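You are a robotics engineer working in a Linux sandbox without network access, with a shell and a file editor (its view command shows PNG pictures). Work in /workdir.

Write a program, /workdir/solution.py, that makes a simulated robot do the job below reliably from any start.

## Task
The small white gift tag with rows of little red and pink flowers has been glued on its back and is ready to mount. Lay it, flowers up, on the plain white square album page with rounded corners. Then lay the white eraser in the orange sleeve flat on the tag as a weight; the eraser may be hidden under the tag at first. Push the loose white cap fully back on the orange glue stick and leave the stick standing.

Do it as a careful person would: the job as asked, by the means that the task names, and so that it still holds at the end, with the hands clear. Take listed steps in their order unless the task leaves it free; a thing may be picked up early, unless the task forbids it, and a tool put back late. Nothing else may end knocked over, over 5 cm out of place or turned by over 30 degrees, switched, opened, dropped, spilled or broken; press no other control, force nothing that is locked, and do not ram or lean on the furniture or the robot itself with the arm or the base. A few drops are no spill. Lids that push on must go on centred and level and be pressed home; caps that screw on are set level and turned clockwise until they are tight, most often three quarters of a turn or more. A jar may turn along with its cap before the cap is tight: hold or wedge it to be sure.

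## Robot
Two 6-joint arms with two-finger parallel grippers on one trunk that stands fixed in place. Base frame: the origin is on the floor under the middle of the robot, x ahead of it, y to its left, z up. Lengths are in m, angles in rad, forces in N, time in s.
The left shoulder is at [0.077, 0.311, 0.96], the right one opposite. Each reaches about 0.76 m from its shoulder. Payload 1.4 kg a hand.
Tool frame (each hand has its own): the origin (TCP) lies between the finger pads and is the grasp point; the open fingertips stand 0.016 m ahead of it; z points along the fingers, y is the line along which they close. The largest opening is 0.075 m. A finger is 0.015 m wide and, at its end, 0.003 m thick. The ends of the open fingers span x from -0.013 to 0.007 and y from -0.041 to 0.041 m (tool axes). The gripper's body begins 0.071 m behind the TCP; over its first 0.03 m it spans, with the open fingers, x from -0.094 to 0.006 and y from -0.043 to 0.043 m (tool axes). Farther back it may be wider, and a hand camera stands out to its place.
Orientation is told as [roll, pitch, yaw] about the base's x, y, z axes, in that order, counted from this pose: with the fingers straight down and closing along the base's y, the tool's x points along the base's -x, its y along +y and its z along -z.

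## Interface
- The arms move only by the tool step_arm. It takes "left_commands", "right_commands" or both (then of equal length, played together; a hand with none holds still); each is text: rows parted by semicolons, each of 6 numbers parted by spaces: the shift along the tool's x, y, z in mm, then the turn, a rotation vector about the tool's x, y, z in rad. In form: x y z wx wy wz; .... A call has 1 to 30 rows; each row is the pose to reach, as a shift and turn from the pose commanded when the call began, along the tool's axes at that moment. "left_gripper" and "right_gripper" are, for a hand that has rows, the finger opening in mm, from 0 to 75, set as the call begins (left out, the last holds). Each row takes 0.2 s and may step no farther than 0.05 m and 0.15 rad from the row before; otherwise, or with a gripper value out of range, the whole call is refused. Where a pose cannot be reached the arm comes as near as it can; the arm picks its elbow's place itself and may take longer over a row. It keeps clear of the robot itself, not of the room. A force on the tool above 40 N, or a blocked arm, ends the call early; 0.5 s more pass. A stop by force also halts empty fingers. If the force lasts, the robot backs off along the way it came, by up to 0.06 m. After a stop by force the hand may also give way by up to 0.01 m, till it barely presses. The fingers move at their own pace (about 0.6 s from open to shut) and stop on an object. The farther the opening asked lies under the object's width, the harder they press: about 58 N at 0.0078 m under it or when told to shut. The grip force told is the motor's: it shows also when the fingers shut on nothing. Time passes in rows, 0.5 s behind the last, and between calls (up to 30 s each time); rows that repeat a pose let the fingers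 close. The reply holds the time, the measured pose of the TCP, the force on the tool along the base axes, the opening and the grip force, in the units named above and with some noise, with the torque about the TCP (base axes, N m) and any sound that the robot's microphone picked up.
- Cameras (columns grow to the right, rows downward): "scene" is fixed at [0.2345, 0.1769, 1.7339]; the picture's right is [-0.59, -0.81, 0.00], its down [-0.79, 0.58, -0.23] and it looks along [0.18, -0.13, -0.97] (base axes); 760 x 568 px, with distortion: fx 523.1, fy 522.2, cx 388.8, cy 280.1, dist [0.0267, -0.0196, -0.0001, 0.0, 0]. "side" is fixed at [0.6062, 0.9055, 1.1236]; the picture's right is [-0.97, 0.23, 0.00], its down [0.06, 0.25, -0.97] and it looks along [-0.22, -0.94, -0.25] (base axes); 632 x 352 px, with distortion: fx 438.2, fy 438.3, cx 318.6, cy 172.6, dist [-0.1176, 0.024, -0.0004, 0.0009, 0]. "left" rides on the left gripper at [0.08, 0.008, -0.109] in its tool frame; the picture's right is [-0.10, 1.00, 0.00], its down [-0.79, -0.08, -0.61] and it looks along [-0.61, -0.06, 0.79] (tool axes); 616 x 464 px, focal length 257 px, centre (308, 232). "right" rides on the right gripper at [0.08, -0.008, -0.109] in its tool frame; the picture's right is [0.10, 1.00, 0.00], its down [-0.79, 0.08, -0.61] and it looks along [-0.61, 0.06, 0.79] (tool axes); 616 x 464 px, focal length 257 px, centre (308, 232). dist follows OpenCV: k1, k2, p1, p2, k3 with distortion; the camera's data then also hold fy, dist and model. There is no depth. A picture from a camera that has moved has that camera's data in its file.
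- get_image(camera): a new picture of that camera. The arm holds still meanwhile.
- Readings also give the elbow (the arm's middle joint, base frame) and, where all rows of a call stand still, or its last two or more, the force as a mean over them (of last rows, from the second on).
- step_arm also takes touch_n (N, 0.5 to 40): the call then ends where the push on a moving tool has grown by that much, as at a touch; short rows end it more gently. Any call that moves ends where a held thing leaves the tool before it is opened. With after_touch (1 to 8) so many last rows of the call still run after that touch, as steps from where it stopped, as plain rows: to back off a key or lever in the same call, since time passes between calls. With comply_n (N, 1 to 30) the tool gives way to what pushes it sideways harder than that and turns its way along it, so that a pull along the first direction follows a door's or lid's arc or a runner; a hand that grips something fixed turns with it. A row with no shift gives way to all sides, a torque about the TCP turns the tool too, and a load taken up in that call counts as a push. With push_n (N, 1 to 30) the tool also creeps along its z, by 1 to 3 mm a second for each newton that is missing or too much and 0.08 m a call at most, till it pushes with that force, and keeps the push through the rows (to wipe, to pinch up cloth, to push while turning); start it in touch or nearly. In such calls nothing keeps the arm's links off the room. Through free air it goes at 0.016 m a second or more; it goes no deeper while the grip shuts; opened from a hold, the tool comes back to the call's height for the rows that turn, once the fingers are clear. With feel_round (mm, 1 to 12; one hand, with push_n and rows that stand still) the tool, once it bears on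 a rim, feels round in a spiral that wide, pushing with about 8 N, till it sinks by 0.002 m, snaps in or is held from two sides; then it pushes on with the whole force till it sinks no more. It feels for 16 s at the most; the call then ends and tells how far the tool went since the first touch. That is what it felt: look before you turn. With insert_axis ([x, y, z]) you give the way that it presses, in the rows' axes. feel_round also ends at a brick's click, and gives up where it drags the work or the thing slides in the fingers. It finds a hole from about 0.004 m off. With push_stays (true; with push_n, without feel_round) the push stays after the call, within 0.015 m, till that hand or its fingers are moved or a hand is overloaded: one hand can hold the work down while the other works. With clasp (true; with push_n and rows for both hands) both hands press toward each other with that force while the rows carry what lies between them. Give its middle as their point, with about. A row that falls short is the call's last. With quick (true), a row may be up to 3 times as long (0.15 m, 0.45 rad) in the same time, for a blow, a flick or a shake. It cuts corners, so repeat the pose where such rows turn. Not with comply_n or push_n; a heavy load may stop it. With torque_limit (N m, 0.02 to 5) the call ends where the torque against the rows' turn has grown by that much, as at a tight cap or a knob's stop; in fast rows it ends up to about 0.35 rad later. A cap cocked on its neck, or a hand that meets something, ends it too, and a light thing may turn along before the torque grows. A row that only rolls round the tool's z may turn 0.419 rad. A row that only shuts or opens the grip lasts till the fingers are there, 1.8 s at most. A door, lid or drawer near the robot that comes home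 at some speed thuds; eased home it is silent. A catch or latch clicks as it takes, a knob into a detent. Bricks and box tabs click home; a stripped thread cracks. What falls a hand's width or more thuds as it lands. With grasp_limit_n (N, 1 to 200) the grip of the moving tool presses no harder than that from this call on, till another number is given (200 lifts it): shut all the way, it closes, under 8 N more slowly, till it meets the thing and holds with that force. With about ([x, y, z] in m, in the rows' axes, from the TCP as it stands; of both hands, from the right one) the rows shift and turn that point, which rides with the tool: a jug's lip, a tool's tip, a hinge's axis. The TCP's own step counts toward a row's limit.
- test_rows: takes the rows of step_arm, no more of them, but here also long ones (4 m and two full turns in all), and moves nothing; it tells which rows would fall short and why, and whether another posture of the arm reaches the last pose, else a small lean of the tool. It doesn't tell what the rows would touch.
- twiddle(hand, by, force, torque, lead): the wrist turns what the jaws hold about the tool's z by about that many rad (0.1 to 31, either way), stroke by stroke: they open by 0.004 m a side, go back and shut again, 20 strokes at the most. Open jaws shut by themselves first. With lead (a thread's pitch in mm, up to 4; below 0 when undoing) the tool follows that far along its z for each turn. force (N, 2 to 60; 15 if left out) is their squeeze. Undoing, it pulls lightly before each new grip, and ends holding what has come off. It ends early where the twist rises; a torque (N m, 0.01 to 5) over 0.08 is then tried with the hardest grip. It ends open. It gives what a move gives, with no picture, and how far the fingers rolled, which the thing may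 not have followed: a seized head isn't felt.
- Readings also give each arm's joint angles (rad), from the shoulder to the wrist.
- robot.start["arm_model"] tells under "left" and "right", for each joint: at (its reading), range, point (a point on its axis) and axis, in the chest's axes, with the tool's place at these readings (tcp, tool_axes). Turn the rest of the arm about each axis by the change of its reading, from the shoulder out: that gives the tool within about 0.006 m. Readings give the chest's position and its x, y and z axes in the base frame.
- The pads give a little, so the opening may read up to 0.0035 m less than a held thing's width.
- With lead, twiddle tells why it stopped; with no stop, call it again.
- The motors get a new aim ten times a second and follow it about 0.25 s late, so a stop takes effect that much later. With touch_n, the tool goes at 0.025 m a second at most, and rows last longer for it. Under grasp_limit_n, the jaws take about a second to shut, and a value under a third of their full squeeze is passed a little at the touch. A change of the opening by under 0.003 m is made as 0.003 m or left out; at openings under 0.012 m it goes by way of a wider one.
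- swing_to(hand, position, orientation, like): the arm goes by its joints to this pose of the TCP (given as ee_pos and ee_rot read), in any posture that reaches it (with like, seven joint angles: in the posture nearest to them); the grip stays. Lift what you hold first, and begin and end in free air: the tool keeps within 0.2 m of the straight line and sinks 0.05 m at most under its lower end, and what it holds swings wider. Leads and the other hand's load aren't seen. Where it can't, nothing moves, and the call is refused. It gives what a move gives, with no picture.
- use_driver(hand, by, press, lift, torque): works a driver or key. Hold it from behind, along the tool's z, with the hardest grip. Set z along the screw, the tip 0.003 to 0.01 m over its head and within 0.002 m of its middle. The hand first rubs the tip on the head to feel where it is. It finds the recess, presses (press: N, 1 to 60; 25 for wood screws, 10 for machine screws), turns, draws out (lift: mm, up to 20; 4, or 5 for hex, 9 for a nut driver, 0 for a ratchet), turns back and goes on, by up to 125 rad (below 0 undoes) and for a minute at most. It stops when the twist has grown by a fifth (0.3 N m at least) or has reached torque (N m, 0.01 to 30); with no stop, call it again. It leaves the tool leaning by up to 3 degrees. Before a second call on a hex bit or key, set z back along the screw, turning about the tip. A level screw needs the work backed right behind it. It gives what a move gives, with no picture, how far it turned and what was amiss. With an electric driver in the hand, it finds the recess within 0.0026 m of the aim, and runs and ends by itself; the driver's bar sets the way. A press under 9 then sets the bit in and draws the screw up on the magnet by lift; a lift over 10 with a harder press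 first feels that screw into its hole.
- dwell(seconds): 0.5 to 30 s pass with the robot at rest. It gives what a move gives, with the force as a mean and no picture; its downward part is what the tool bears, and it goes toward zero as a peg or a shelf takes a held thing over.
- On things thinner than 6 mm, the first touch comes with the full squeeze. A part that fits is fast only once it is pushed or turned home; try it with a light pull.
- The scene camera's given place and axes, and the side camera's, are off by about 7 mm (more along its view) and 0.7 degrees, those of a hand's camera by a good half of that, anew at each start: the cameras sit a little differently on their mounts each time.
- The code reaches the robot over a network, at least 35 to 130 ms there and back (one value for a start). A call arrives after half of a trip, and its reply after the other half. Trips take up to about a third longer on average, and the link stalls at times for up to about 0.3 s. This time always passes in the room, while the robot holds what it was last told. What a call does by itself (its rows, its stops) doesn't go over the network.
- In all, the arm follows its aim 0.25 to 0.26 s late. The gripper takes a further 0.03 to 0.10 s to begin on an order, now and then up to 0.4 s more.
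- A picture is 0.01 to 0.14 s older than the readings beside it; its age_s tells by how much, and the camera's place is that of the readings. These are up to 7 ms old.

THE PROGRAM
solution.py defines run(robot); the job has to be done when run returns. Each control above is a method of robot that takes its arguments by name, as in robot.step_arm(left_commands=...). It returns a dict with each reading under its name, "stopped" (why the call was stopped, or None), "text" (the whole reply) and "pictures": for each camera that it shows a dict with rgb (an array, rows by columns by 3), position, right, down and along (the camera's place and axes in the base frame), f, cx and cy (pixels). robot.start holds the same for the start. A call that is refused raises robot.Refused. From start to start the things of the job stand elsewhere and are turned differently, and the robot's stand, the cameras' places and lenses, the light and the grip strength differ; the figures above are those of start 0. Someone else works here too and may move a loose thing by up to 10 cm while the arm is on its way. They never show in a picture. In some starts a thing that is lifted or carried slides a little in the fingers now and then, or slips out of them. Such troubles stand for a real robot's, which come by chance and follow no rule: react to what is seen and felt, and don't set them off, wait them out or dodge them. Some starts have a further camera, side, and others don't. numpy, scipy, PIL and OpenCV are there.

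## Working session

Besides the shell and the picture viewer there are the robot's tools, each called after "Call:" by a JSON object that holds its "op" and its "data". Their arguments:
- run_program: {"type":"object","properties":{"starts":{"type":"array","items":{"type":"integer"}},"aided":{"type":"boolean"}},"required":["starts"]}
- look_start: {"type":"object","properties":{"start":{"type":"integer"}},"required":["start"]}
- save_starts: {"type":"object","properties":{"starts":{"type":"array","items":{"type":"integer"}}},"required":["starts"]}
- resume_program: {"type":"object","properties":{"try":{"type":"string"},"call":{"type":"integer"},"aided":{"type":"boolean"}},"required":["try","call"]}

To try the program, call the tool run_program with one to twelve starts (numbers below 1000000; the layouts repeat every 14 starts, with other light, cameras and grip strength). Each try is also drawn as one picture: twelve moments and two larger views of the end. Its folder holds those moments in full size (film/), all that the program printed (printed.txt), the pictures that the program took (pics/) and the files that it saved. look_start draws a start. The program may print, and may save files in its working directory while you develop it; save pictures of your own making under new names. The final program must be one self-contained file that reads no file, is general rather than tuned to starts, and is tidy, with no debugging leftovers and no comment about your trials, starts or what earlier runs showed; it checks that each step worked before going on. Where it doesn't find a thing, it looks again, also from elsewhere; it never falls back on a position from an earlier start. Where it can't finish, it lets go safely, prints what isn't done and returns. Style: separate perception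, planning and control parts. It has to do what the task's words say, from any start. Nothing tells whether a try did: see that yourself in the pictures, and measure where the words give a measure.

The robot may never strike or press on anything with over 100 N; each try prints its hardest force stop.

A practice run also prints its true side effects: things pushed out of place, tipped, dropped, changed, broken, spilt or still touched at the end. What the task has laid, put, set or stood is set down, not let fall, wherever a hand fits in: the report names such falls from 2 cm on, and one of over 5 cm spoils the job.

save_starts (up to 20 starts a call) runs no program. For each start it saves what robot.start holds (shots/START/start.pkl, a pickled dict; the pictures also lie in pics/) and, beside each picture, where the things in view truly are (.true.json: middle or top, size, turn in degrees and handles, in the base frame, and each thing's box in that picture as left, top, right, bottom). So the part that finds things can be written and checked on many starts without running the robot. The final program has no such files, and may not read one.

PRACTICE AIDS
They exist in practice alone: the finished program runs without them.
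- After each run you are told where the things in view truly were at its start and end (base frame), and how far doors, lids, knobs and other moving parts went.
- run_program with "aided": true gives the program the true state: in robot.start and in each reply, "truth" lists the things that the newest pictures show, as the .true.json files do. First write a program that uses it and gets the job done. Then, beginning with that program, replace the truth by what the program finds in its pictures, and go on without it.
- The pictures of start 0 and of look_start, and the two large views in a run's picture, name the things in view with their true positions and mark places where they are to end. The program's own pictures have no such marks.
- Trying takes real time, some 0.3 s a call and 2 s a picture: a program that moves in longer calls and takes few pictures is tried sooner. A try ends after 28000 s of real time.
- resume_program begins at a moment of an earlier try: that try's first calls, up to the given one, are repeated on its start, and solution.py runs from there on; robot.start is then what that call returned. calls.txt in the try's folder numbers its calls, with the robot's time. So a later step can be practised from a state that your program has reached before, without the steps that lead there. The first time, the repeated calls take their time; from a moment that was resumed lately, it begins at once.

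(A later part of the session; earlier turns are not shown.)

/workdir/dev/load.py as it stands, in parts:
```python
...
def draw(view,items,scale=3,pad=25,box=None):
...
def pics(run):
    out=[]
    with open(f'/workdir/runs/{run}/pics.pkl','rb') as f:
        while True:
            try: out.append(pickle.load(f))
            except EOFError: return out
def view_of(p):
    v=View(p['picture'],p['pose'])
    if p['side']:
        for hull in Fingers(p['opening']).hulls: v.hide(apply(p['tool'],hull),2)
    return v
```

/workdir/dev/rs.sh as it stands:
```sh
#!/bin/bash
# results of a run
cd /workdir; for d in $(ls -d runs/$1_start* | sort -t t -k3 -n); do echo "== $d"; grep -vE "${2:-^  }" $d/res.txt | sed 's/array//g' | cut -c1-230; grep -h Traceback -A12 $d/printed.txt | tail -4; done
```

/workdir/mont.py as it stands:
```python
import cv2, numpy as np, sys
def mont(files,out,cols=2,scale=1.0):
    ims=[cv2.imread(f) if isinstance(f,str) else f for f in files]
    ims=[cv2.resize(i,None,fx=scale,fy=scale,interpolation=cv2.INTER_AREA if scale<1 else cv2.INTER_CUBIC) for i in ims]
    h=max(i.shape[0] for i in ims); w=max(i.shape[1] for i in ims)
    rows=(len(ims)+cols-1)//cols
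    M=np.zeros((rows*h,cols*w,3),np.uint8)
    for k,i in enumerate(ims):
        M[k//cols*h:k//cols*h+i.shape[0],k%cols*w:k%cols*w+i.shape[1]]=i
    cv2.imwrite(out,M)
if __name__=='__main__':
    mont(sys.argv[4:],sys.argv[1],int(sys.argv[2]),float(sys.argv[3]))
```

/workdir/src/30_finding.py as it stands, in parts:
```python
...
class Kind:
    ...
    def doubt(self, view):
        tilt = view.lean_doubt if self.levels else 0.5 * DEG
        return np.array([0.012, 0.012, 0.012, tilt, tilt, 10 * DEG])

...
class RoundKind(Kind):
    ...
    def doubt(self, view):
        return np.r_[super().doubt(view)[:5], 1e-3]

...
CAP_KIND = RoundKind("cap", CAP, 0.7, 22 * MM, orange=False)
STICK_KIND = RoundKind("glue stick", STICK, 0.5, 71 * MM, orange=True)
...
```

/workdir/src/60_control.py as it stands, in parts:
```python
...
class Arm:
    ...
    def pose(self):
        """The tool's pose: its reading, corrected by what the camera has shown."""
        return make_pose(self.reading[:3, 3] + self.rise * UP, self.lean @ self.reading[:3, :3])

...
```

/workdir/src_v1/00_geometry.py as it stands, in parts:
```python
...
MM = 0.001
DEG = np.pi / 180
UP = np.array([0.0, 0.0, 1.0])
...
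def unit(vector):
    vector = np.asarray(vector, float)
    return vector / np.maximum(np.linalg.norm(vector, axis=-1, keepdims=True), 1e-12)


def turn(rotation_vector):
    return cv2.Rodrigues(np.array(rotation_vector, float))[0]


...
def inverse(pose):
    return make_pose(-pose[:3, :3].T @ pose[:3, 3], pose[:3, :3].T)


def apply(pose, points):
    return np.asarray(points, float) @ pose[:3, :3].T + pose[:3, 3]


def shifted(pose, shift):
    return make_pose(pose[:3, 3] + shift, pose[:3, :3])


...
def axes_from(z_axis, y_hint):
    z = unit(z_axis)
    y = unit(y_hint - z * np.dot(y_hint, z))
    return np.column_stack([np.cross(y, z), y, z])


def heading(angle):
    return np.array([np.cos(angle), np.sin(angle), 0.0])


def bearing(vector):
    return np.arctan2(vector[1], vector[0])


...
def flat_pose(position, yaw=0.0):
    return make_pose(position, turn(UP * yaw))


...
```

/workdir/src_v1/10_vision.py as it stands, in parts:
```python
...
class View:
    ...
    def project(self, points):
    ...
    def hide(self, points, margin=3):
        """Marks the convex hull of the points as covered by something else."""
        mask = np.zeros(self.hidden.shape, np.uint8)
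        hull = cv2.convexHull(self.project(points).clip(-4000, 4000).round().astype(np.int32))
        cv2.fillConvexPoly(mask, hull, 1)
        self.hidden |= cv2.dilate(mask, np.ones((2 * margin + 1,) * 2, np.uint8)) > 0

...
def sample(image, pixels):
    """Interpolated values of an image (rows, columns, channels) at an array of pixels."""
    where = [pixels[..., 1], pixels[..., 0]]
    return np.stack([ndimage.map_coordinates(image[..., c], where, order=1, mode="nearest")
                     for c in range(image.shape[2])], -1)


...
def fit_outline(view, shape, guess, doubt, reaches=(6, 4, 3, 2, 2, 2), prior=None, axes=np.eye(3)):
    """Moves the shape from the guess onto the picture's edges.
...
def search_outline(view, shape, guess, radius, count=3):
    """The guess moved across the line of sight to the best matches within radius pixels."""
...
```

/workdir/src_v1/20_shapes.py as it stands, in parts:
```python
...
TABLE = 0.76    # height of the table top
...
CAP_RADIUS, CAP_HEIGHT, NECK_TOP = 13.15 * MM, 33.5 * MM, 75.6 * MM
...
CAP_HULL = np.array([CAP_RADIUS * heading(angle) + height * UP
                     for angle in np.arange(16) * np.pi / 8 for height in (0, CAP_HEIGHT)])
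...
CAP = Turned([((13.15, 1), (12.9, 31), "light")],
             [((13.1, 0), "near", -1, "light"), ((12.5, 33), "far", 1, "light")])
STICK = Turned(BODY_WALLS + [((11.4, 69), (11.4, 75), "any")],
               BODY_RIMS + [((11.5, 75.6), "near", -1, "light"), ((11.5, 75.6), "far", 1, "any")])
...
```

```bash
cd /workdir && dev/rs.sh 029 XXX | cut -c1-170
```

```text
== runs/029_start1
tag on page [-1.01  0.23] -1 ('true', ([2., 2., 1.]), -94.0, -2.0)
eraser [1.8  3.41 2.91] ('true', ([-2., -3.,  6.]), -92.0, -94.0)
  over neck [ -7.49   2.22 -13.91]
TROUBLE the right hand does not get to its place tag[467,-11,761]-94/0 page[465,-13,760]-2/0 eraser[465,-14,767]-92/0 stick[481,-236,803]-41/6 cap[488,-236,856]-102/12
  over neck [ -8.63   0.13 -13.8 ]
TROUBLE the right hand does not get to its place tag[467,-11,761]-94/0 page[465,-13,760]-2/0 eraser[465,-14,767]-92/0 stick[479,-237,803]-42/3 cap[483,-234,856]-98/16
  over neck [ -1.65  -0.08 -11.96]
TROUBLE the right hand does not get to its place tag[467,-11,761]-94/0 page[465,-13,760]-2/0 eraser[465,-14,767]-92/0 stick[477,-237,803]-42/0 cap[479,-235,856]-98/16
  over neck [ -8.     0.13 -14.19]
TROUBLE the right hand does not get to its place tag[467,-11,761]-94/0 page[465,-13,760]-2/0 eraser[465,-14,767]-92/0 stick[479,-237,803]-42/3 cap[483,-236,856]-98/16
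  over neck [ -1.96  -0.13 -11.45]
TROUBLE the right hand does not get to its place tag[467,-11,761]-94/0 page[465,-13,760]-2/0 eraser[465,-14,767]-92/0 stick[477,-237,803]-42/0 cap[480,-235,855]-98/15
GAVE UP
== runs/029_start2
tag on page [-4.4   2.11] 2 ('true', ([-1.,  2.,  1.]), -135.0, 44.0)
eraser [-0.25  1.81 -0.05] ('true', ([-8.,  1.,  6.]), -133.0, -134.0)
  over neck [ 1.31  0.86 -3.31]
  over neck [1.37 2.09 0.16]
  over neck [-1.35 -0.22 -0.5 ]
  over neck [-2.   -0.96  0.15]
  over neck [-0.95 -0.61  0.04]
  depth -2.4 tilt [ 0.86 -0.88  0.  ]  ((0.853, 1), 1)
  depth -2.4 tilt [-0.08 -0.67  0.  ]  ((0.853, 0), 0)
  depth -2.3 tilt [-0.28 -0.75  0.  ]  ((0.852, 0), 0)
TROUBLE the cap has not gone over the neck tag[596,106,761]-134/0 page[596,104,760]45/0 eraser[588,107,767]-133/0 stick[596,-162,802]-55/0 cap[598,-161,852]-96/0
  over neck [ 1.03 -2.51 -4.45]
  over neck [ 0.62 -0.67 -0.25]
  depth -2.0 tilt [ 2.91 -1.09  0.  ]  ((0.853, 2), 4)
  depth -1.8 tilt [ 1.49 -1.59  0.  ]  ((0.853, 2), 2)
  depth -1.9 tilt [ 0.96 -1.78  0.  ]  ((0.852, 2), 2)
TROUBLE the cap has not gone over the neck tag[596,106,761]-134/0 page[596,104,760]45/0 eraser[588,107,767]-133/0 stick[597,-163,803]-56/2 cap[599,-162,852]-97/2
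  over neck [ 0.19 -1.35 -1.79]
  over neck [-0.1   0.94  0.22]
  depth -2.5 tilt [ 0.84 -0.78  0.  ]  ((0.853, 1), 1)
  depth -2.1 tilt [-0.13 -0.37  0.  ]  ((0.853, 1), 1)
  depth -2.6 tilt [ 0.28 -0.22  0.  ]  ((0.852, 1), 1)
TROUBLE the cap has not gone over the neck tag[596,106,761]-134/0 page[596,104,760]45/0 eraser[588,107,767]-133/0 stick[596,-162,802]-56/1 cap[599,-161,852]-97/1
  over neck [-3.33 -1.75 -1.96]
  over neck [ 0.62 -0.3   0.15]
  depth -2.3 tilt [ 3.25 -0.83  0.  ]  ((0.854, 1), 4)
  depth -2.0 tilt [-0.06 -1.55  0.  ]  ((0.852, 2), 1)
  depth -1.8 tilt [-0.28 -1.45  0.  ]  ((0.852, 2), 1)
TROUBLE the cap has not gone over the neck tag[596,106,761]-134/0 page[596,104,760]45/0 eraser[588,107,767]-133/0 stick[597,-163,802]-56/1 cap[599,-162,852]-96/2
  over neck [-0.1  -0.84 -3.59]
  over neck [ 0.68  1.2  -0.23]
  over neck [ 0.31  2.03 -0.96]
  over neck [-0.2   0.03  0.12]
  depth 1.8 tilt [ 1.83 -0.09  0.  ]  ((0.854, 0), 5)
  depth 3.2 tilt [3.72 0.23 0.  ]  ((0.853, 0), 2)
  depth -4.5 tilt [3.86 0.38 0.  ]  ((0.853, 1), 1)
TROUBLE the cap has not gone over the neck tag[596,106,761]-134/0 page[596,104,760]45/0 eraser[588,107,767]-133/0 stick[596,-162,803]-56/1 cap[609,-158,853]-97/1
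GAVE UP
== runs/029_start3
tag on page [-3.25 -5.  ] 1 ('true', ([ 0., -6.,  1.]), -135.0, 135.0)
eraser [ 1.88 -0.04  1.29] ('true', ([-1.,  1.,  6.]), -134.0, -135.0)
  over neck [ 6.22 -0.4  -3.73]
TROUBLE the glue stick has moved tag[532,69,761]-135/0 page[532,75,760]135/0 eraser[531,70,767]-134/0 stick[544,-124,803]-104/1 cap[541,-127,855]-91/14
TROUBLE the glue stick is no longer in its place tag[532,69,761]-135/0 page[532,75,760]135/0 eraser[531,70,767]-134/0 stick[544,-124,803]-104/1 cap[551,-124,856]-91/16
TROUBLE the glue stick is not to be seen tag[532,69,761]-135/0 page[532,75,760]135/0 eraser[531,70,767]-134/0 stick[496,-129,773]-82/90 cap[443,81,852]-63/9
TROUBLE the glue stick is no longer in its place tag[532,69,761]-135/0 page[532,75,760]135/0 eraser[531,70,767]-134/0 stick[496,-129,773]-82/90 cap[543,-119,858]-88/9
TROUBLE the glue stick is not to be seen tag[532,69,761]-135/0 page[532,75,760]135/0 eraser[531,70,767]-134/0 stick[496,-129,773]-82/90 cap[442,82,850]-63/9
GAVE UP
== runs/029_start4
TROUBLE the tag does not lie on the page tag[588,-77,761]-93/0 page[587,-78,760]-80/0 eraser[500,210,766]-90/0 stick[453,-326,803]-100/0 cap[440,-200,777]-90/0
TROUBLE the floral tag is not to be seen tag[588,-77,761]-93/0 page[587,-78,760]-80/0 eraser[500,210,766]-90/0 stick[453,-326,803]-100/0 cap[440,-200,777]-90/0
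TROUBLE the floral tag is not to be seen tag[588,-77,761]-93/0 page[587,-78,760]-80/0 eraser[500,210,766]-90/0 stick[453,-326,803]-100/0 cap[440,-200,777]-90/0
TROUBLE the floral tag is not to be seen tag[588,-77,761]-93/0 page[587,-78,760]-80/0 eraser[500,210,766]-90/0 stick[453,-326,803]-100/0 cap[440,-200,777]-90/0
TROUBLE the floral tag is not to be seen tag[588,-77,761]-93/0 page[587,-78,760]-80/0 eraser[500,210,766]-90/0 stick[453,-326,803]-100/0 cap[440,-200,777]-90/0
GAVE UP
== runs/029_start5
tag on page [-4.83  0.78] 0 ('true', ([-2.,  1.,  1.]), -136.0, 45.0)
eraser [ 2.2  -0.58 -1.98] ('true', ([-4.,  0.,  6.]), -134.0, -136.0)
  over neck [ 13.9    1.3  -11.34]
TROUBLE the right hand does not get to its place tag[451,8,761]-136/0 page[453,7,760]45/0 eraser[447,8,767]-134/0 stick[591,-196,803]0/0 cap[584,-197,861]-95/13
TROUBLE the glue stick has moved tag[451,8,761]-136/0 page[453,7,760]45/0 eraser[447,8,767]-134/0 stick[591,-196,803]0/0 cap[581,-199,863]-95/15
TROUBLE the glue stick has moved tag[451,8,761]-136/0 page[453,7,760]45/0 eraser[447,8,767]-134/0 stick[591,-196,803]0/0 cap[582,-197,865]-95/16
TROUBLE the glue stick has moved tag[451,8,761]-136/0 page[453,7,760]45/0 eraser[447,8,767]-134/0 stick[591,-196,803]0/0 cap[585,-197,861]-95/12
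  over neck [ 8.84  1.32 -9.75]
TROUBLE the right hand does not get to its place tag[451,8,761]-136/0 page[453,7,760]45/0 eraser[447,8,767]-134/0 stick[591,-196,803]0/0 cap[586,-197,861]-95/11
GAVE UP
== runs/029_start6
tag on page [-2.77  0.07] 2 ('true', ([ 1., -1.,  1.]), -146.0, 34.0)
eraser None ('true', ([-7.,  4.,  6.]), -144.0, -146.0)
TROUBLE the eraser does not lie on the tag tag[533,-41,761]-146/0 page[532,-40,760]34/0 eraser[526,-37,767]-144/0 stick[603,-134,803]88/0 cap[440,-150,777]-90/0
eraser [ 145.17 -404.19    7.55] ('true', ([-6.,  3.,  6.]), -142.0, -146.0)
TROUBLE the eraser does not lie on the tag tag[535,-41,761]-146/0 page[534,-39,760]34/0 eraser[529,-38,767]-142/0 stick[603,-134,803]88/0 cap[440,-150,777]-90/0
eraser [-1.56 -0.26  0.09] ('true', ([-6.,  1.,  6.]), -143.0, -146.0)
  over neck [-0.84  0.63  1.45]
  depth -0.4 tilt [ 1.97 -0.42  0.  ]  ((0.853, 0), 2)
  depth 4.9 tilt [-1.2  -0.37  0.  ]  ((0.847, 2), 1)
  depth 9.8 tilt [ 0.59 -0.4   0.  ]  ((0.842, 2), 1)
  depth 9.9 tilt [ 1.37 -0.46  0.  ]  ((0.842, 1), 1)
  depth 10.9 tilt [ 1.41 -0.48  0.  ] snap ((0.841, 1), 1)
  depth 11.3 tilt [ 0.83 -0.38  0.  ]  ((0.841, 1), 1)
END tag[535,-41,761]-146/0 page[534,-40,760]34/0 eraser[529,-40,767]-143/0 stick[602,-135,803]88/0 cap[602,-135,841]-94/0
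```

```bash
cd /workdir && for s in 1 5 3; do echo == $s; grep -A200 "plan move the cap" runs/029_start$s/dev.txt | grep -E "PIC|fits|track|RES|held|confirm" | sed -n 7,26p | cut -c1-130; done
```

```text
== 1
    PIC 22 right
    held [0.62, 0.3, 0.43] [ 0.23  0.03 -0.64  0.18 -0.3  -0.09]
    PIC 23 right
    held [0.59, 0.59, 0.33] [ 0.61 -0.17 -1.72 -0.16 -1.    0.06]
    fits glue stick [(0.53, 1.0, 1), (0.52, 1.0, 1), (0.51, 1.0, 1)]
  track glue stick [12.5   4.55  0.   -0.    0.   -0.  ]
    PIC 24 right
    held [0.42, 0.34, 0.35] [ 0.43 -0.04 -1.51 -0.23  0.39  0.09]
    fits glue stick [(0.47, 0.93, 1), (0.46, 0.89, 1), (0.41, 1.0, 1)]
    fits glue stick [(0.47, 1.0, 1), (0.42, 1.0, 1), (0.2, 1.0, 0)]
    confirm 0.41 1.0 [ 4.4   4.57 -1.26]
  track glue stick [-5.32  0.67  0.    0.   -0.01 -0.  ]
RES   over neck [ -7.49   2.22 -13.91]
RES TROUBLE the right hand does not get to its place tag[467,-11,761]-94/0 page[465,-13,760]-2/0 eraser[465,-14,767]-92/0 stick[48
    PIC 25 right
    held [0.72, 0.72, 0.3] [-0.38  0.12  0.96 -0.01 -0.6   0.  ]
    fits glue stick [(0.44, 1.0, 1), (0.36, 1.0, 1), (0.35, 1.0, 1)]
    fits glue stick [(0.63, 0.26, 0), (0.53, 0.18, 0), (0.44, 1.0, 1)]
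    confirm 0.35 1.0 [-0.93 -1.15 -0.51]
  track glue stick [ 2.09 -1.21  0.   -0.    0.01 -0.  ]
== 5
    PIC 22 right
    held [0.61, 0.21, 0.23] [-0.22  0.12 -0.57  0.31  0.44 -0.15]
    PIC 23 right
    held [0.62, 0.19, 0.29] [ 1.17 -0.41 -2.93 -0.21 -1.53  0.08]
    fits glue stick [(0.7, 1.0, 1), (0.7, 1.0, 1), (0.29, 0.91, 1)]
  track glue stick [-1.21  0.34  0.   -0.01  0.   -0.  ]
    PIC 24 right
    held [0.49, 0.21, 0.49] [ 0.24 -0.12  1.56  0.24  4.76 -0.12]
    fits glue stick [(0.59, 0.89, 1), (0.59, 0.89, 1), (0.5, 0.74, 1)]
  track glue stick [14.3   4.01  0.   -0.    0.   -0.  ]
RES   over neck [ 13.9    1.3  -11.34]
RES TROUBLE the right hand does not get to its place tag[451,8,761]-136/0 page[453,7,760]45/0 eraser[447,8,767]-134/0 stick[591,-1
    PIC 25 right
    held [0.71, 0.71, 0.18] [-0.94  0.37  2.83 -0.17  1.99  0.08]
    fits glue stick [(0.72, 0.98, 1), (0.59, 1.0, 1), (0.49, 0.89, 1)]
  track glue stick [-15.15  -1.31   0.     0.    -0.     0.  ]
    PIC 26 right
    held [0.55, 0.5, 0.23] [-0.03 -0.03 -0.06 -0.   -0.48 -0.  ]
    fits glue stick [(0.62, 0.89, 1), (0.62, 0.89, 1), (0.53, 0.75, 1)]
  track glue stick [15.74  4.71  0.   -0.    0.   -0.  ]
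== 3
    PIC 25 right
    held [0.78, 0.26, 0.78] [ 0.57  0.06 -1.    0.03  0.8  -0.02]
    PIC 26 right
    held [0.63, 0.33, 0.37] [ 0.87 -0.08 -2.53 -0.07 -2.13  0.03]
    fits glue stick [(0.54, 1.0, 1), (0.47, 1.0, 1), (0.45, 1.0, 1)]
  track glue stick [-11.75  -4.54   0.     0.    -0.    -0.  ]
    PIC 27 right
    held [0.75, 0.75, 0.26] [-0.7   0.06  2.27 -0.16  2.08  0.07]
    fits glue stick [(0.7, 0.76, 1), (0.54, 0.82, 1), (0.45, 0.93, 1)]
  track glue stick [ 8.15  4.41  0.   -0.    0.   -0.  ]
RES   over neck [ 6.22 -0.4  -3.73]
    PIC 28 right
    held [0.39, 0.23, 0.28] [ 0.43  0.02 -0.66 -0.29 -0.24  0.13]
    fits glue stick [(0.55, 0.75, 1), (0.48, 0.77, 1), (0.47, 0.77, 1)]
  track glue stick [16.98  7.03  0.    0.   -0.    0.  ]
RES TROUBLE the glue stick has moved tag[532,69,761]-135/0 page[532,75,760]135/0 eraser[531,70,767]-134/0 stick[544,-124,803]-104/
    PIC 29 right
    held [0.68, 0.31, 0.21] [-0.29  0.    0.71  0.16  0.25 -0.08]
    fits glue stick [(0.52, 1.0, 1), (0.37, 1.0, 1), (0.31, 1.0, 0)]
  track glue stick [-11.28  -3.38   0.     0.    -0.    -0.  ]
```

```bash
cd /workdir && cat > dev/v1.py <<'E'
from load import *
# usage: v1.py run:k ...  crops round the hand's middle
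ims=[]
for a in sys.argv[1:]:
    run,k=a.split(':'); p=pics(run)[int(k)]
    im=p['picture']['rgb'][...,::-1][85:285,235:385]
    im=cv2.resize(im,None,fx=2.8,fy=2.8,interpolation=cv2.INTER_CUBIC); cv2.putText(im,a[4:],(5,20),0,.7,(0,255,0),2); ims.append(im)
mont(ims,'v/a.png',3,1)
E
python3 dev/v1.py 029_start1:23 029_start1:24 029_start5:23 029_start5:24 029_start3:26 029_start3:28
```

```text
(no output)
```

View /workdir/v/a.png

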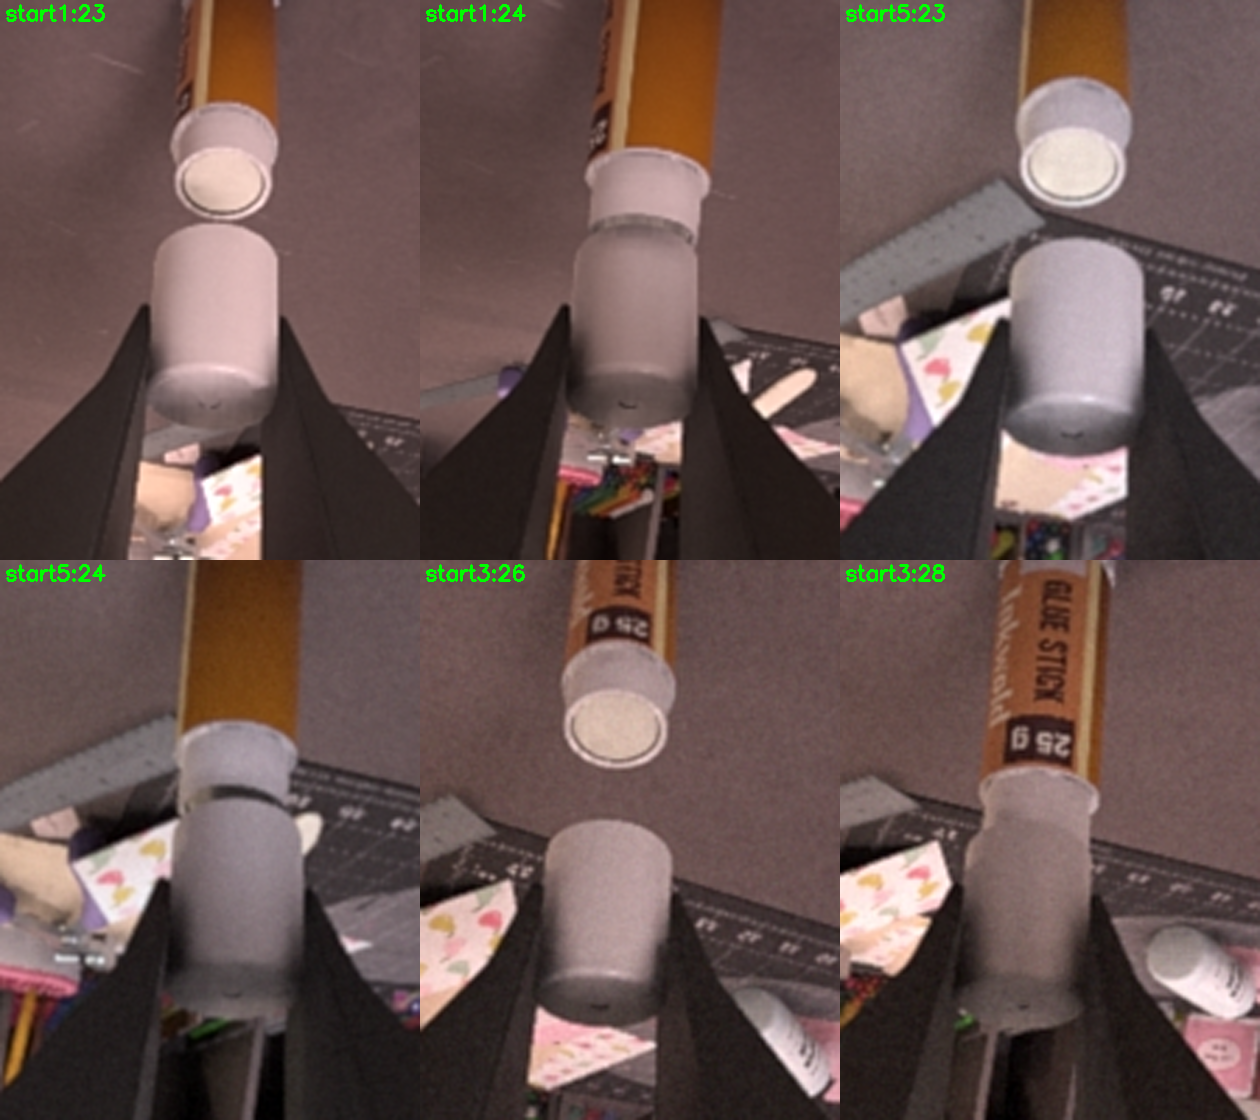

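```bash
cd /workdir && grep -A200 "plan move the cap" runs/029_start2/dev.txt | grep -vE "fits" | sed -n 8,62p | cut -c1-150; python3 dev/v1.py 029_start2:{22,23,27,28,29,30}
```

```text
  track cap [ 0.35 -0.35  0.    0.36 -0.17  0.  ]
    r t 86.2 p [ 439.2 -147.2  785.5] lag [0.6 0.  5.1] lead [  0. -17.   6.  -0.   2.   0.] F [1.3 1.1 0. ] w 24.1 g 28.6  
    PIC 22 right
    held [0.82, 0.28, 0.82] [ 0.46  0.15 -0.39 -0.03 -0.35  0.01]
    r t 91.7 p [ 597.1 -161.4  892.6] lag [ 0.8 -0.7 -4.9] lead [ -1.  16. -12.   5.   5.   7.] F [-11.2  -2.7  -1.8] w 24.1 g 29.0  
    PIC 23 right
    held [0.73, 0.36, 0.29] [ 0.87 -0.19 -2.72  0.03 -2.79 -0.02]
  track glue stick [ 0.81 -1.1   0.    0.    0.    0.  ]
    r t 93.6 p [ 591.3 -164.   869.8] lag [1.7 1.  7.1] lead [  1. -14.   5. -10.   0.   0.] F [0.7 1.2 0.1] w 24.1 g 29.0  
    PIC 24 right
    held [0.65, 0.33, 0.65] [-0.42  0.03  2.15  0.05  2.84 -0.03]
  track glue stick [ 1.69  0.76  0.   -0.    0.    0.  ]
RES   over neck [ 1.31  0.86 -3.31]
    r t 94.6 p [ 591.4 -162.6  864.1] lag [0.1 0.6 6.6] lead [  2. -20.  16. -16.   2.   1.] F [6.2 1.1 0.2] w 24.1 g 28.7  
    PIC 25 right
    held [0.43, 0.28, 0.21] [ 0.03  0.03  0.03 -0.04  0.31  0.02]
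  track glue stick [ 1.05  2.91  0.   -0.    0.   -0.  ]
RES   over neck [1.37 2.09 0.16]
    r t 95.5 p [ 593.4 -160.9  863.7] lag [-1.6  1.2 -5.9] lead [ 5. 14. -9. 12.  8.  1.] F [-8.1 -3.3 -0.4] w 24.1 g 28.1  
    r t 96.3 p [ 593.7 -161.   865.8] lag [0.1 2.2 4.8] lead [ 6. -8. -3.  4.  7.  4.] F [ 0.1 -0.5 -1.1] w 24.1 g 28.8  
    r t 97.1 p [ 592.3 -160.   863.9] lag [-2.4 -0.2 -4.9] lead [ 3.  4. 10. -4.  5. -3.] F [-5.9 -2.1  0.4] w 24.1 g 28.9  
    PIC 26 right
    held [0.56, 0.3, 0.57] [-0.34 -0.08  0.43 -0.06  1.81  0.03]
  track glue stick [-0.95 -0.61  0.    0.   -0.    0.  ]
RES   over neck [-1.35 -0.22 -0.5 ]
    r t 98.0 p [ 591.8 -160.5  866.1] lag [-1.2 -0.5  4.5] lead [ -3. -15.   9.  -1.  -9.   0.] F [7.6 1.8 0.4] w 24.1 g 28.4  
    r t 98.8 p [ 591.3 -159.4  865.1] lag [-4.1 -2.3 -6.3] lead [-3.  5.  5. 13. -3. -1.] F [ 1.3 -1.   2.3] w 24.1 g 28.7  
    r t 99.6 p [ 591.8 -161.1  865.4] lag [-1.3 -1.4 -2. ] lead [-1.  3. -2. 10.  2.  1.] F [-2.7 -0.1 -0.4] w 24.1 g 28.5  
    r t 100.3 p [ 590.8 -159.7  865. ] lag [-2.6 -0.6 -3.2] lead [-1.  1.  7.  3. -2.  6.] F [-4.3 -2.   0.6] w 24.1 g 29.0  
    r t 101.1 p [ 591.3 -161.4  865.7] lag [-1.8 -0.8 -0.3] lead [-1. -4.  6.  3.  0.  6.] F [7.3 1.5 1.1] w 24.1 g 28.6  
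    r t 101.8 p [ 591.7 -160.3  864.4] lag [-3.7  0.  -8.3] lead [ 2. 13. -1. 13.  1.  6.] F [-0.6 -0.4  2.4] w 24.1 g 28.8  
    PIC 27 right
    held [0.39, 0.29, 0.32] [-0.61  0.82  0.71  0.23  0.23 -0.13]
  track glue stick [ 0.18 -0.7   0.   -0.    0.   -0.  ]
RES   over neck [-2.   -0.96  0.15]
    r t 102.8 p [ 590.7 -161.5  864.5] lag [ 0.3 -1.  -2. ] lead [-0.  8. -9. 10.  5.  0.] F [-5.9 -1.9 -1. ] w 24.1 g 28.6  
    PIC 28 right
    held [0.4, 0.31, 0.28] [ 0.42  0.71 -0.45  0.31 -0.17 -0.17]
  track glue stick [-0.52 -0.92  0.    0.   -0.    0.  ]
RES   over neck [-0.95 -0.61  0.04]
    r t 104.2 p [ 595.1 -161.   864.5] lag [ -6.2  -2.2 -15.1] lead [-3. 19. 12.  5. -4.  7.] F [1.9 0.6 3.3] w 24.1 g 28.6  
    r t 105.5 p [ 598.8 -160.3  865. ] lag [ -5.1  -1.3 -14.8] lead [-1. 24. -0. 15. -1.  6.] F [-5.4 -0.1  1.6] w 24.1 g 28.8  
    r t 106.8 p [ 595.2 -161.3  862.9] lag [-0.6  0.6 -6.5] lead [ 1. 17. -9.  7.  2.  6.] F [-9.9 -2.1 -0.2] w 24.1 g 28.9  
    r t 107.7 p [ 598.3 -159.6  862.2] lag [-1.9 -0.3 -8.6] lead [  1.  21. -12.  15.   4.   3.] F [-8.6 -2.3  0.3] w 24.1 g 29.0  
    r t 108.7 p [ 599.6 -160.3  860.7] lag [-0.9 -0.7 -8.3] lead [ 0. 19. -7.  5.  4.  3.] F [-10.4  -2.    0.5] w 24.1 g 28.6  
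    PIC 29 right
    neck [0.73, 0.73, 0.61, 0.55, 0.55, 0.47]
RES   depth -2.4 tilt [ 0.86 -0.88  0.  ]  ((0.853, 1), 1)
    r t 110.4 p [ 598.1 -159.3  859.4] lag [ -9.5  -3.2 -20.5] lead [-1. 31.  9. 19. -0.  1.] F [-8.1 -1.7  3.8] w 24.1 g 28.3  
    PIC 30 right
    neck [0.7, 0.7, 0.58, 0.55, 0.55, 0.48]
RES   depth -2.4 tilt [-0.08 -0.67  0.  ]  ((0.853, 0), 0)
    r t 112.1 p [ 597.7 -159.   859. ] lag [-15.3  -3.9 -29.5] lead [ 1. 40. 21. 24.  1.  2.] F [-1.1  0.   5.1] w 24.1 g 28.1  
    PIC 31 right
    neck [0.73, 0.73, 0.6, 0.55, 0.54, 0.47]
```

View /workdir/v/a.png

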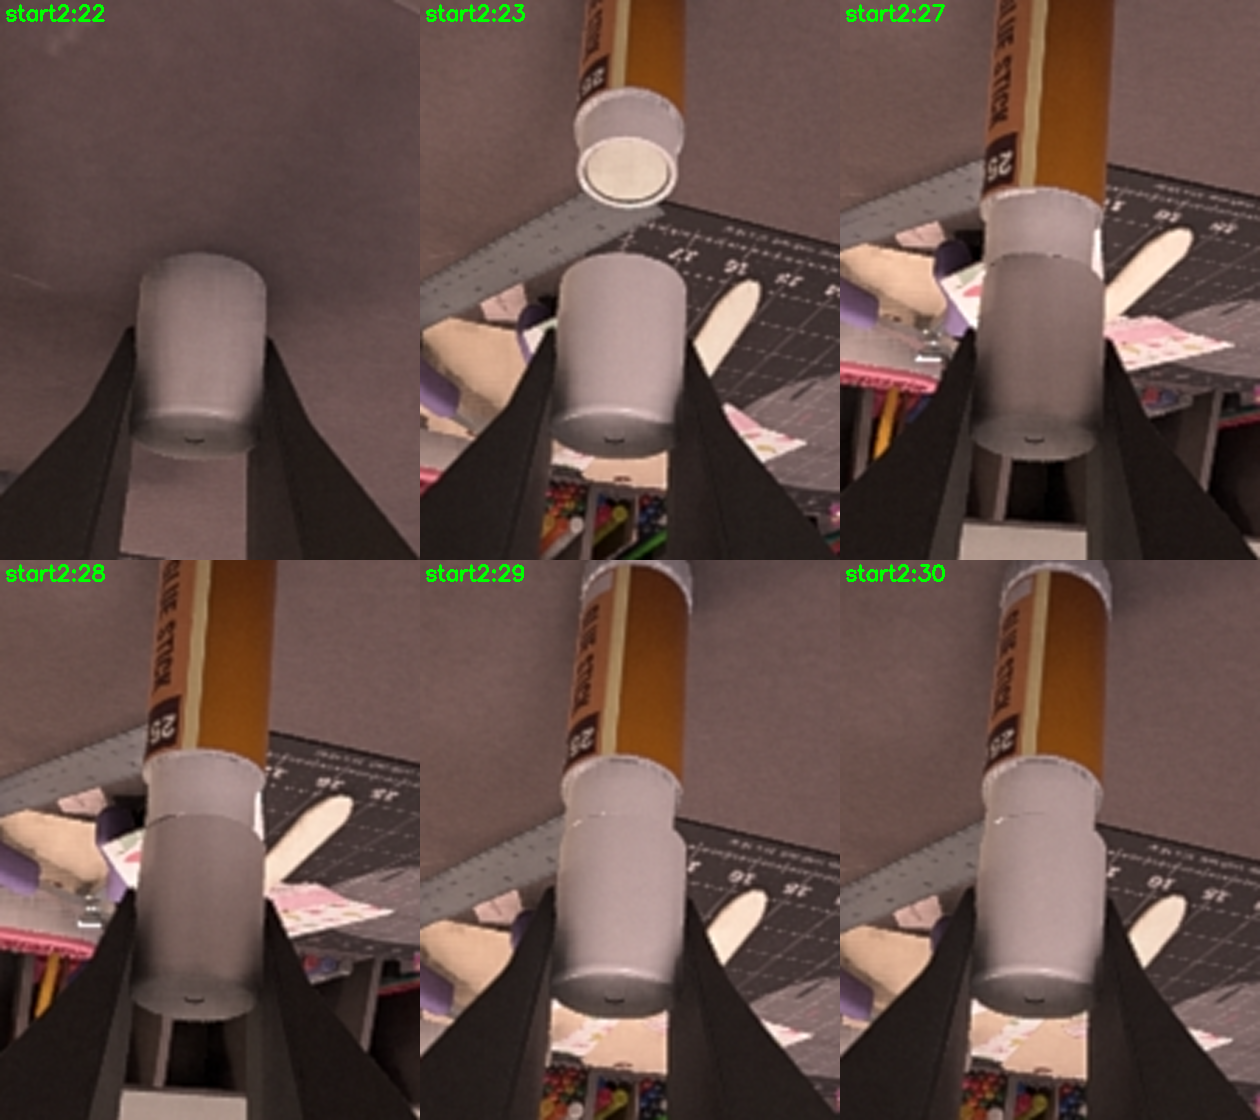

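```bash
cd /workdir && cat > dev/b1.py <<'E'
# bench: stick relative to the held cap, against truth
from load import *
def samples(runs):
    for run in runs:
        P=pics(run); held=None; out=[]
        for k,p in enumerate(P):
            if p['side']!='right' or not(0.02<p['opening']<0.028): continue
            T=p['truth']
            if 'glue stick cap' not in T: continue
            c=T['glue stick cap']
            if held is None:
                v=view_of(p); g=flat_pose(apply(p['tool'],[0,0,0])-0.026*UP,bearing(p['tool'][:3,2]))
                f=max([fit_outline(v,CAP,x,CAP_KIND.doubt(v)) for x in search_outline(v,CAP,g,30,3)],key=lambda f:f.quality)
                held=inverse(p['tool'])@f.pose; continue
            if 'glue stick' not in T or T['glue stick']['tilt']>1: continue
            st=T['glue stick']; cap=p['tool']@held
            foot=apply(cap,[0,0,CAP_HEIGHT/2])+np.r_[st['centre'][:2],TABLE]-c['centre']
            out.append((k,p,held,flat_pose(foot),c['centre'][2]))
        yield run,out
RUNS=['029_start%d'%s for s in (1,2,3,5,6)]
if __name__=='__main__':
    rng=np.random.default_rng(0); ims=[]
    for run,S in samples(RUNS):
        E=[]
        for k,p,held,true,z in S:
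            if z<0.8545: continue
            v=view_of(p); v.lean_doubt=1.5*DEG; v.hide(apply(p['tool']@held,CAP_HULL),2)
            g=shifted(true,rng.normal(0,.002,3))
            f=max([fit_outline(v,STICK,x,STICK_KIND.doubt(v)) for x in [g]+search_outline(v,STICK,g,25,2)],key=lambda f:f.quality)
            e=(apply(f.pose,NECK_TOP*UP)-apply(true,NECK_TOP*UP))@turn(bearing(p['tool'][:3,2])*UP)/MM
            E.append(np.r_[e,f.quality,z*1e3,k])
            if len(E) in(1,2): ims.append(draw(v,[(STICK,f.pose)],2.6,box=[255,20,365,215]))
        E=np.array(E); print(run,'ahead',E[:,0].round(1),'\n   q',E[:,3].round(2),'\n   mean',E[:,:3].mean(0),'sd',E[:,:3].std(0))
    mont(ims,'v/a.png',5,1)
E
python3 dev/b1.py
```

```text
029_start1 ahead [10.8 -0.1  6.5  2.8 -0.7  0.5  4.3] 
   q [0.53 0.46 0.49 0.61 0.58 0.5  0.57] 
   mean [ 3.44  0.61 -5.74] sd [3.85 0.4  4.58]
029_start2 ahead [1.5 3.4 5.  4.4 4.6 4.5 3.3 4.5 5.2 3.2 3.9 4.2 6.  4.9 5.  2.4 3.6 4.7 4.  5.8] 
   q [0.74 0.6  0.64 0.66 0.66 0.61 0.75 0.58 0.66 0.75 0.64 0.67 0.69 0.59 0.66 0.75 0.58 0.65 0.64 0.63] 
   mean [ 4.2   0.27 -1.33] sd [1.07 0.35 0.74]
029_start3 ahead [ 0.3  2.4 22.3  1.5  5.2  8.8] 
   q [0.79 0.7  0.55 0.77 0.6  0.61] 
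   mean [ 6.75 -0.42 -3.2 ] sd [7.49 0.63 3.44]
029_start5 ahead [-0.  10.5  2.4 10.9  5.9 11.3  2.9 10.3  3.2  9.4] 
   q [0.7  0.59 0.72 0.62 0.7  0.62 0.67 0.59 0.7  0.61] 
   mean [ 6.68  0.88 -3.25] sd [4.05 0.67 3.43]
029_start6 ahead [2.4 2.7] 
   q [0.82 0.73] 
   mean [ 2.51 -0.07 -0.58] sd [0.15 0.07 0.66]
```

View /workdir/v/a.png

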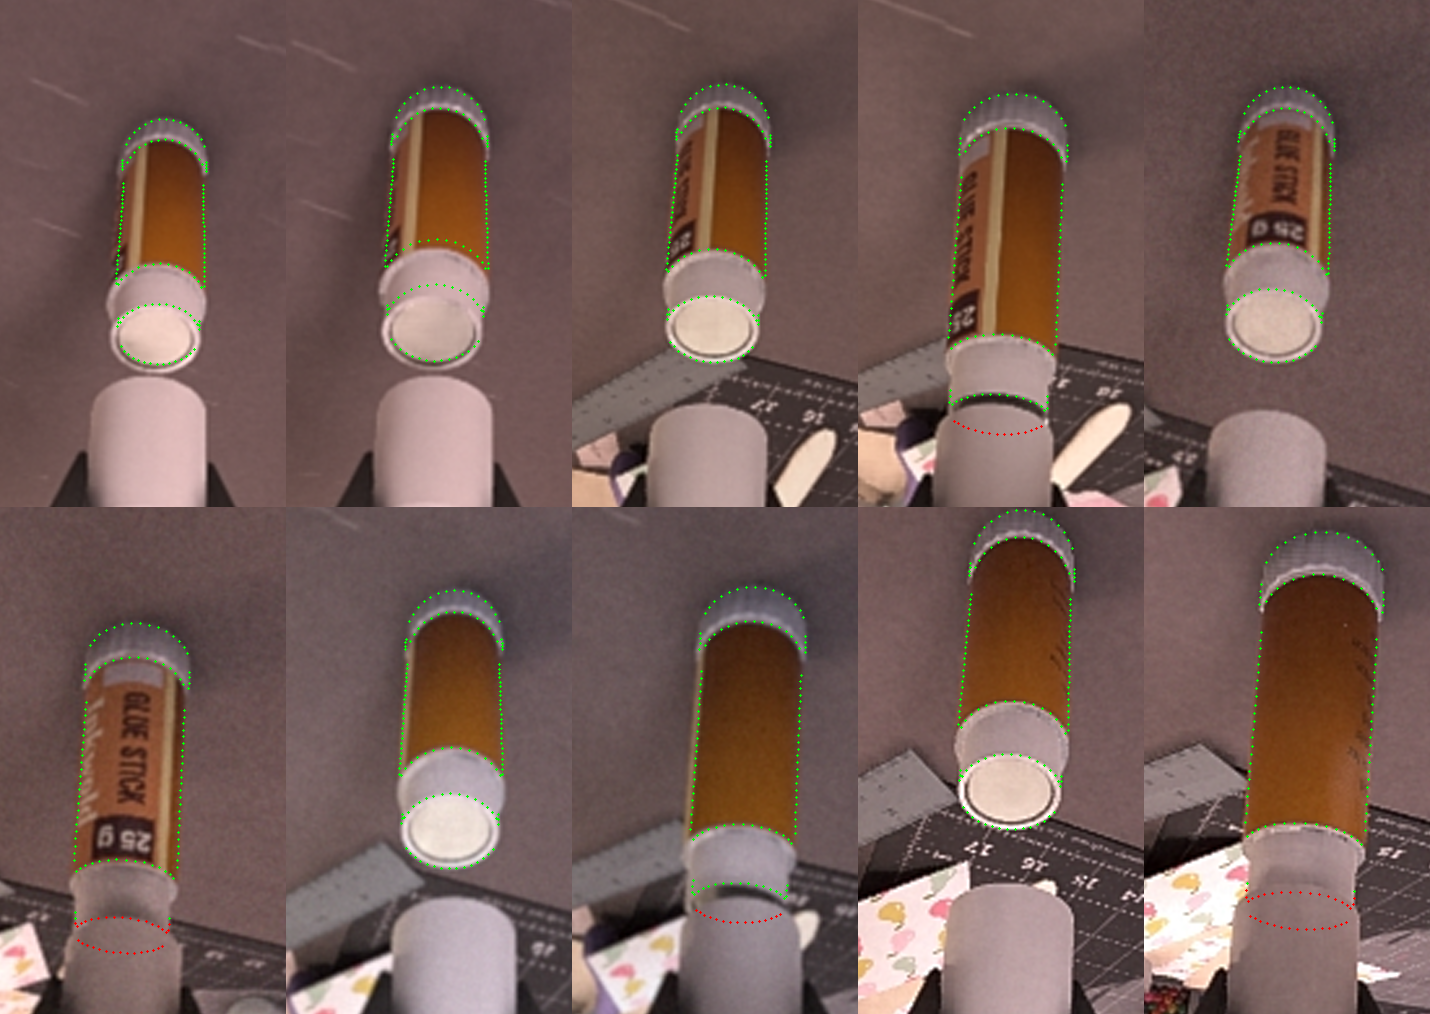

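```bash
cd /workdir && cat > dev/b2.py <<'E'
from b1 import *
import load
# measure the radius profile of the stick from well-fitting pictures
rows=[]
for run,S in samples(['029_start2','029_start6','029_start5','029_start3']):
    for k,p,held,true,z in S[:3]:
        v=view_of(p); v.lean_doubt=1.5*DEG; v.hide(apply(p['tool']@held,CAP_HULL),2)
        # depth fixed by truth: fit only across the line of sight
        ray=unit(apply(true,.06*UP)-v.pose[:3,3]); ax=axes_from(ray,UP)
        f=max([fit_outline(v,STICK,x,[.01,.01,1e-4,.03,.03,.03],axes=ax) for x in [true]+search_outline(v,STICK,true,25,2)],key=lambda f:f.quality)
        eye=apply(inverse(f.pose),v.pose[:3,3]); t=bearing(eye)
        hs=np.arange(-6,84,.125); rs=np.arange(-18,18,.125)
        g=np.arccos(.0125/np.hypot(*eye[:2]))
        pts=np.array([[abs(r)*heading(t+np.sign(r)*g)+h*UP for r in rs] for h in hs[::-1]])*MM
        im=sample(v.rgb,v.project(apply(f.pose,pts))).astype('uint8')[...,::-1].copy()
        for r in (-13.7,-12.8,-11.4,11.4,12.8,13.7): im[::8,int((r+18)*8)]=(0,255,0)
        for h in range(0,81,10): im[int((84-h)*8),:12]=(0,255,255)
        rows.append(im)
mont([rows[i] for i in (0,1,3,7,9)],'v/a.png',5,1)
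E
python3 dev/b2.py
```

```text
(no output)
```

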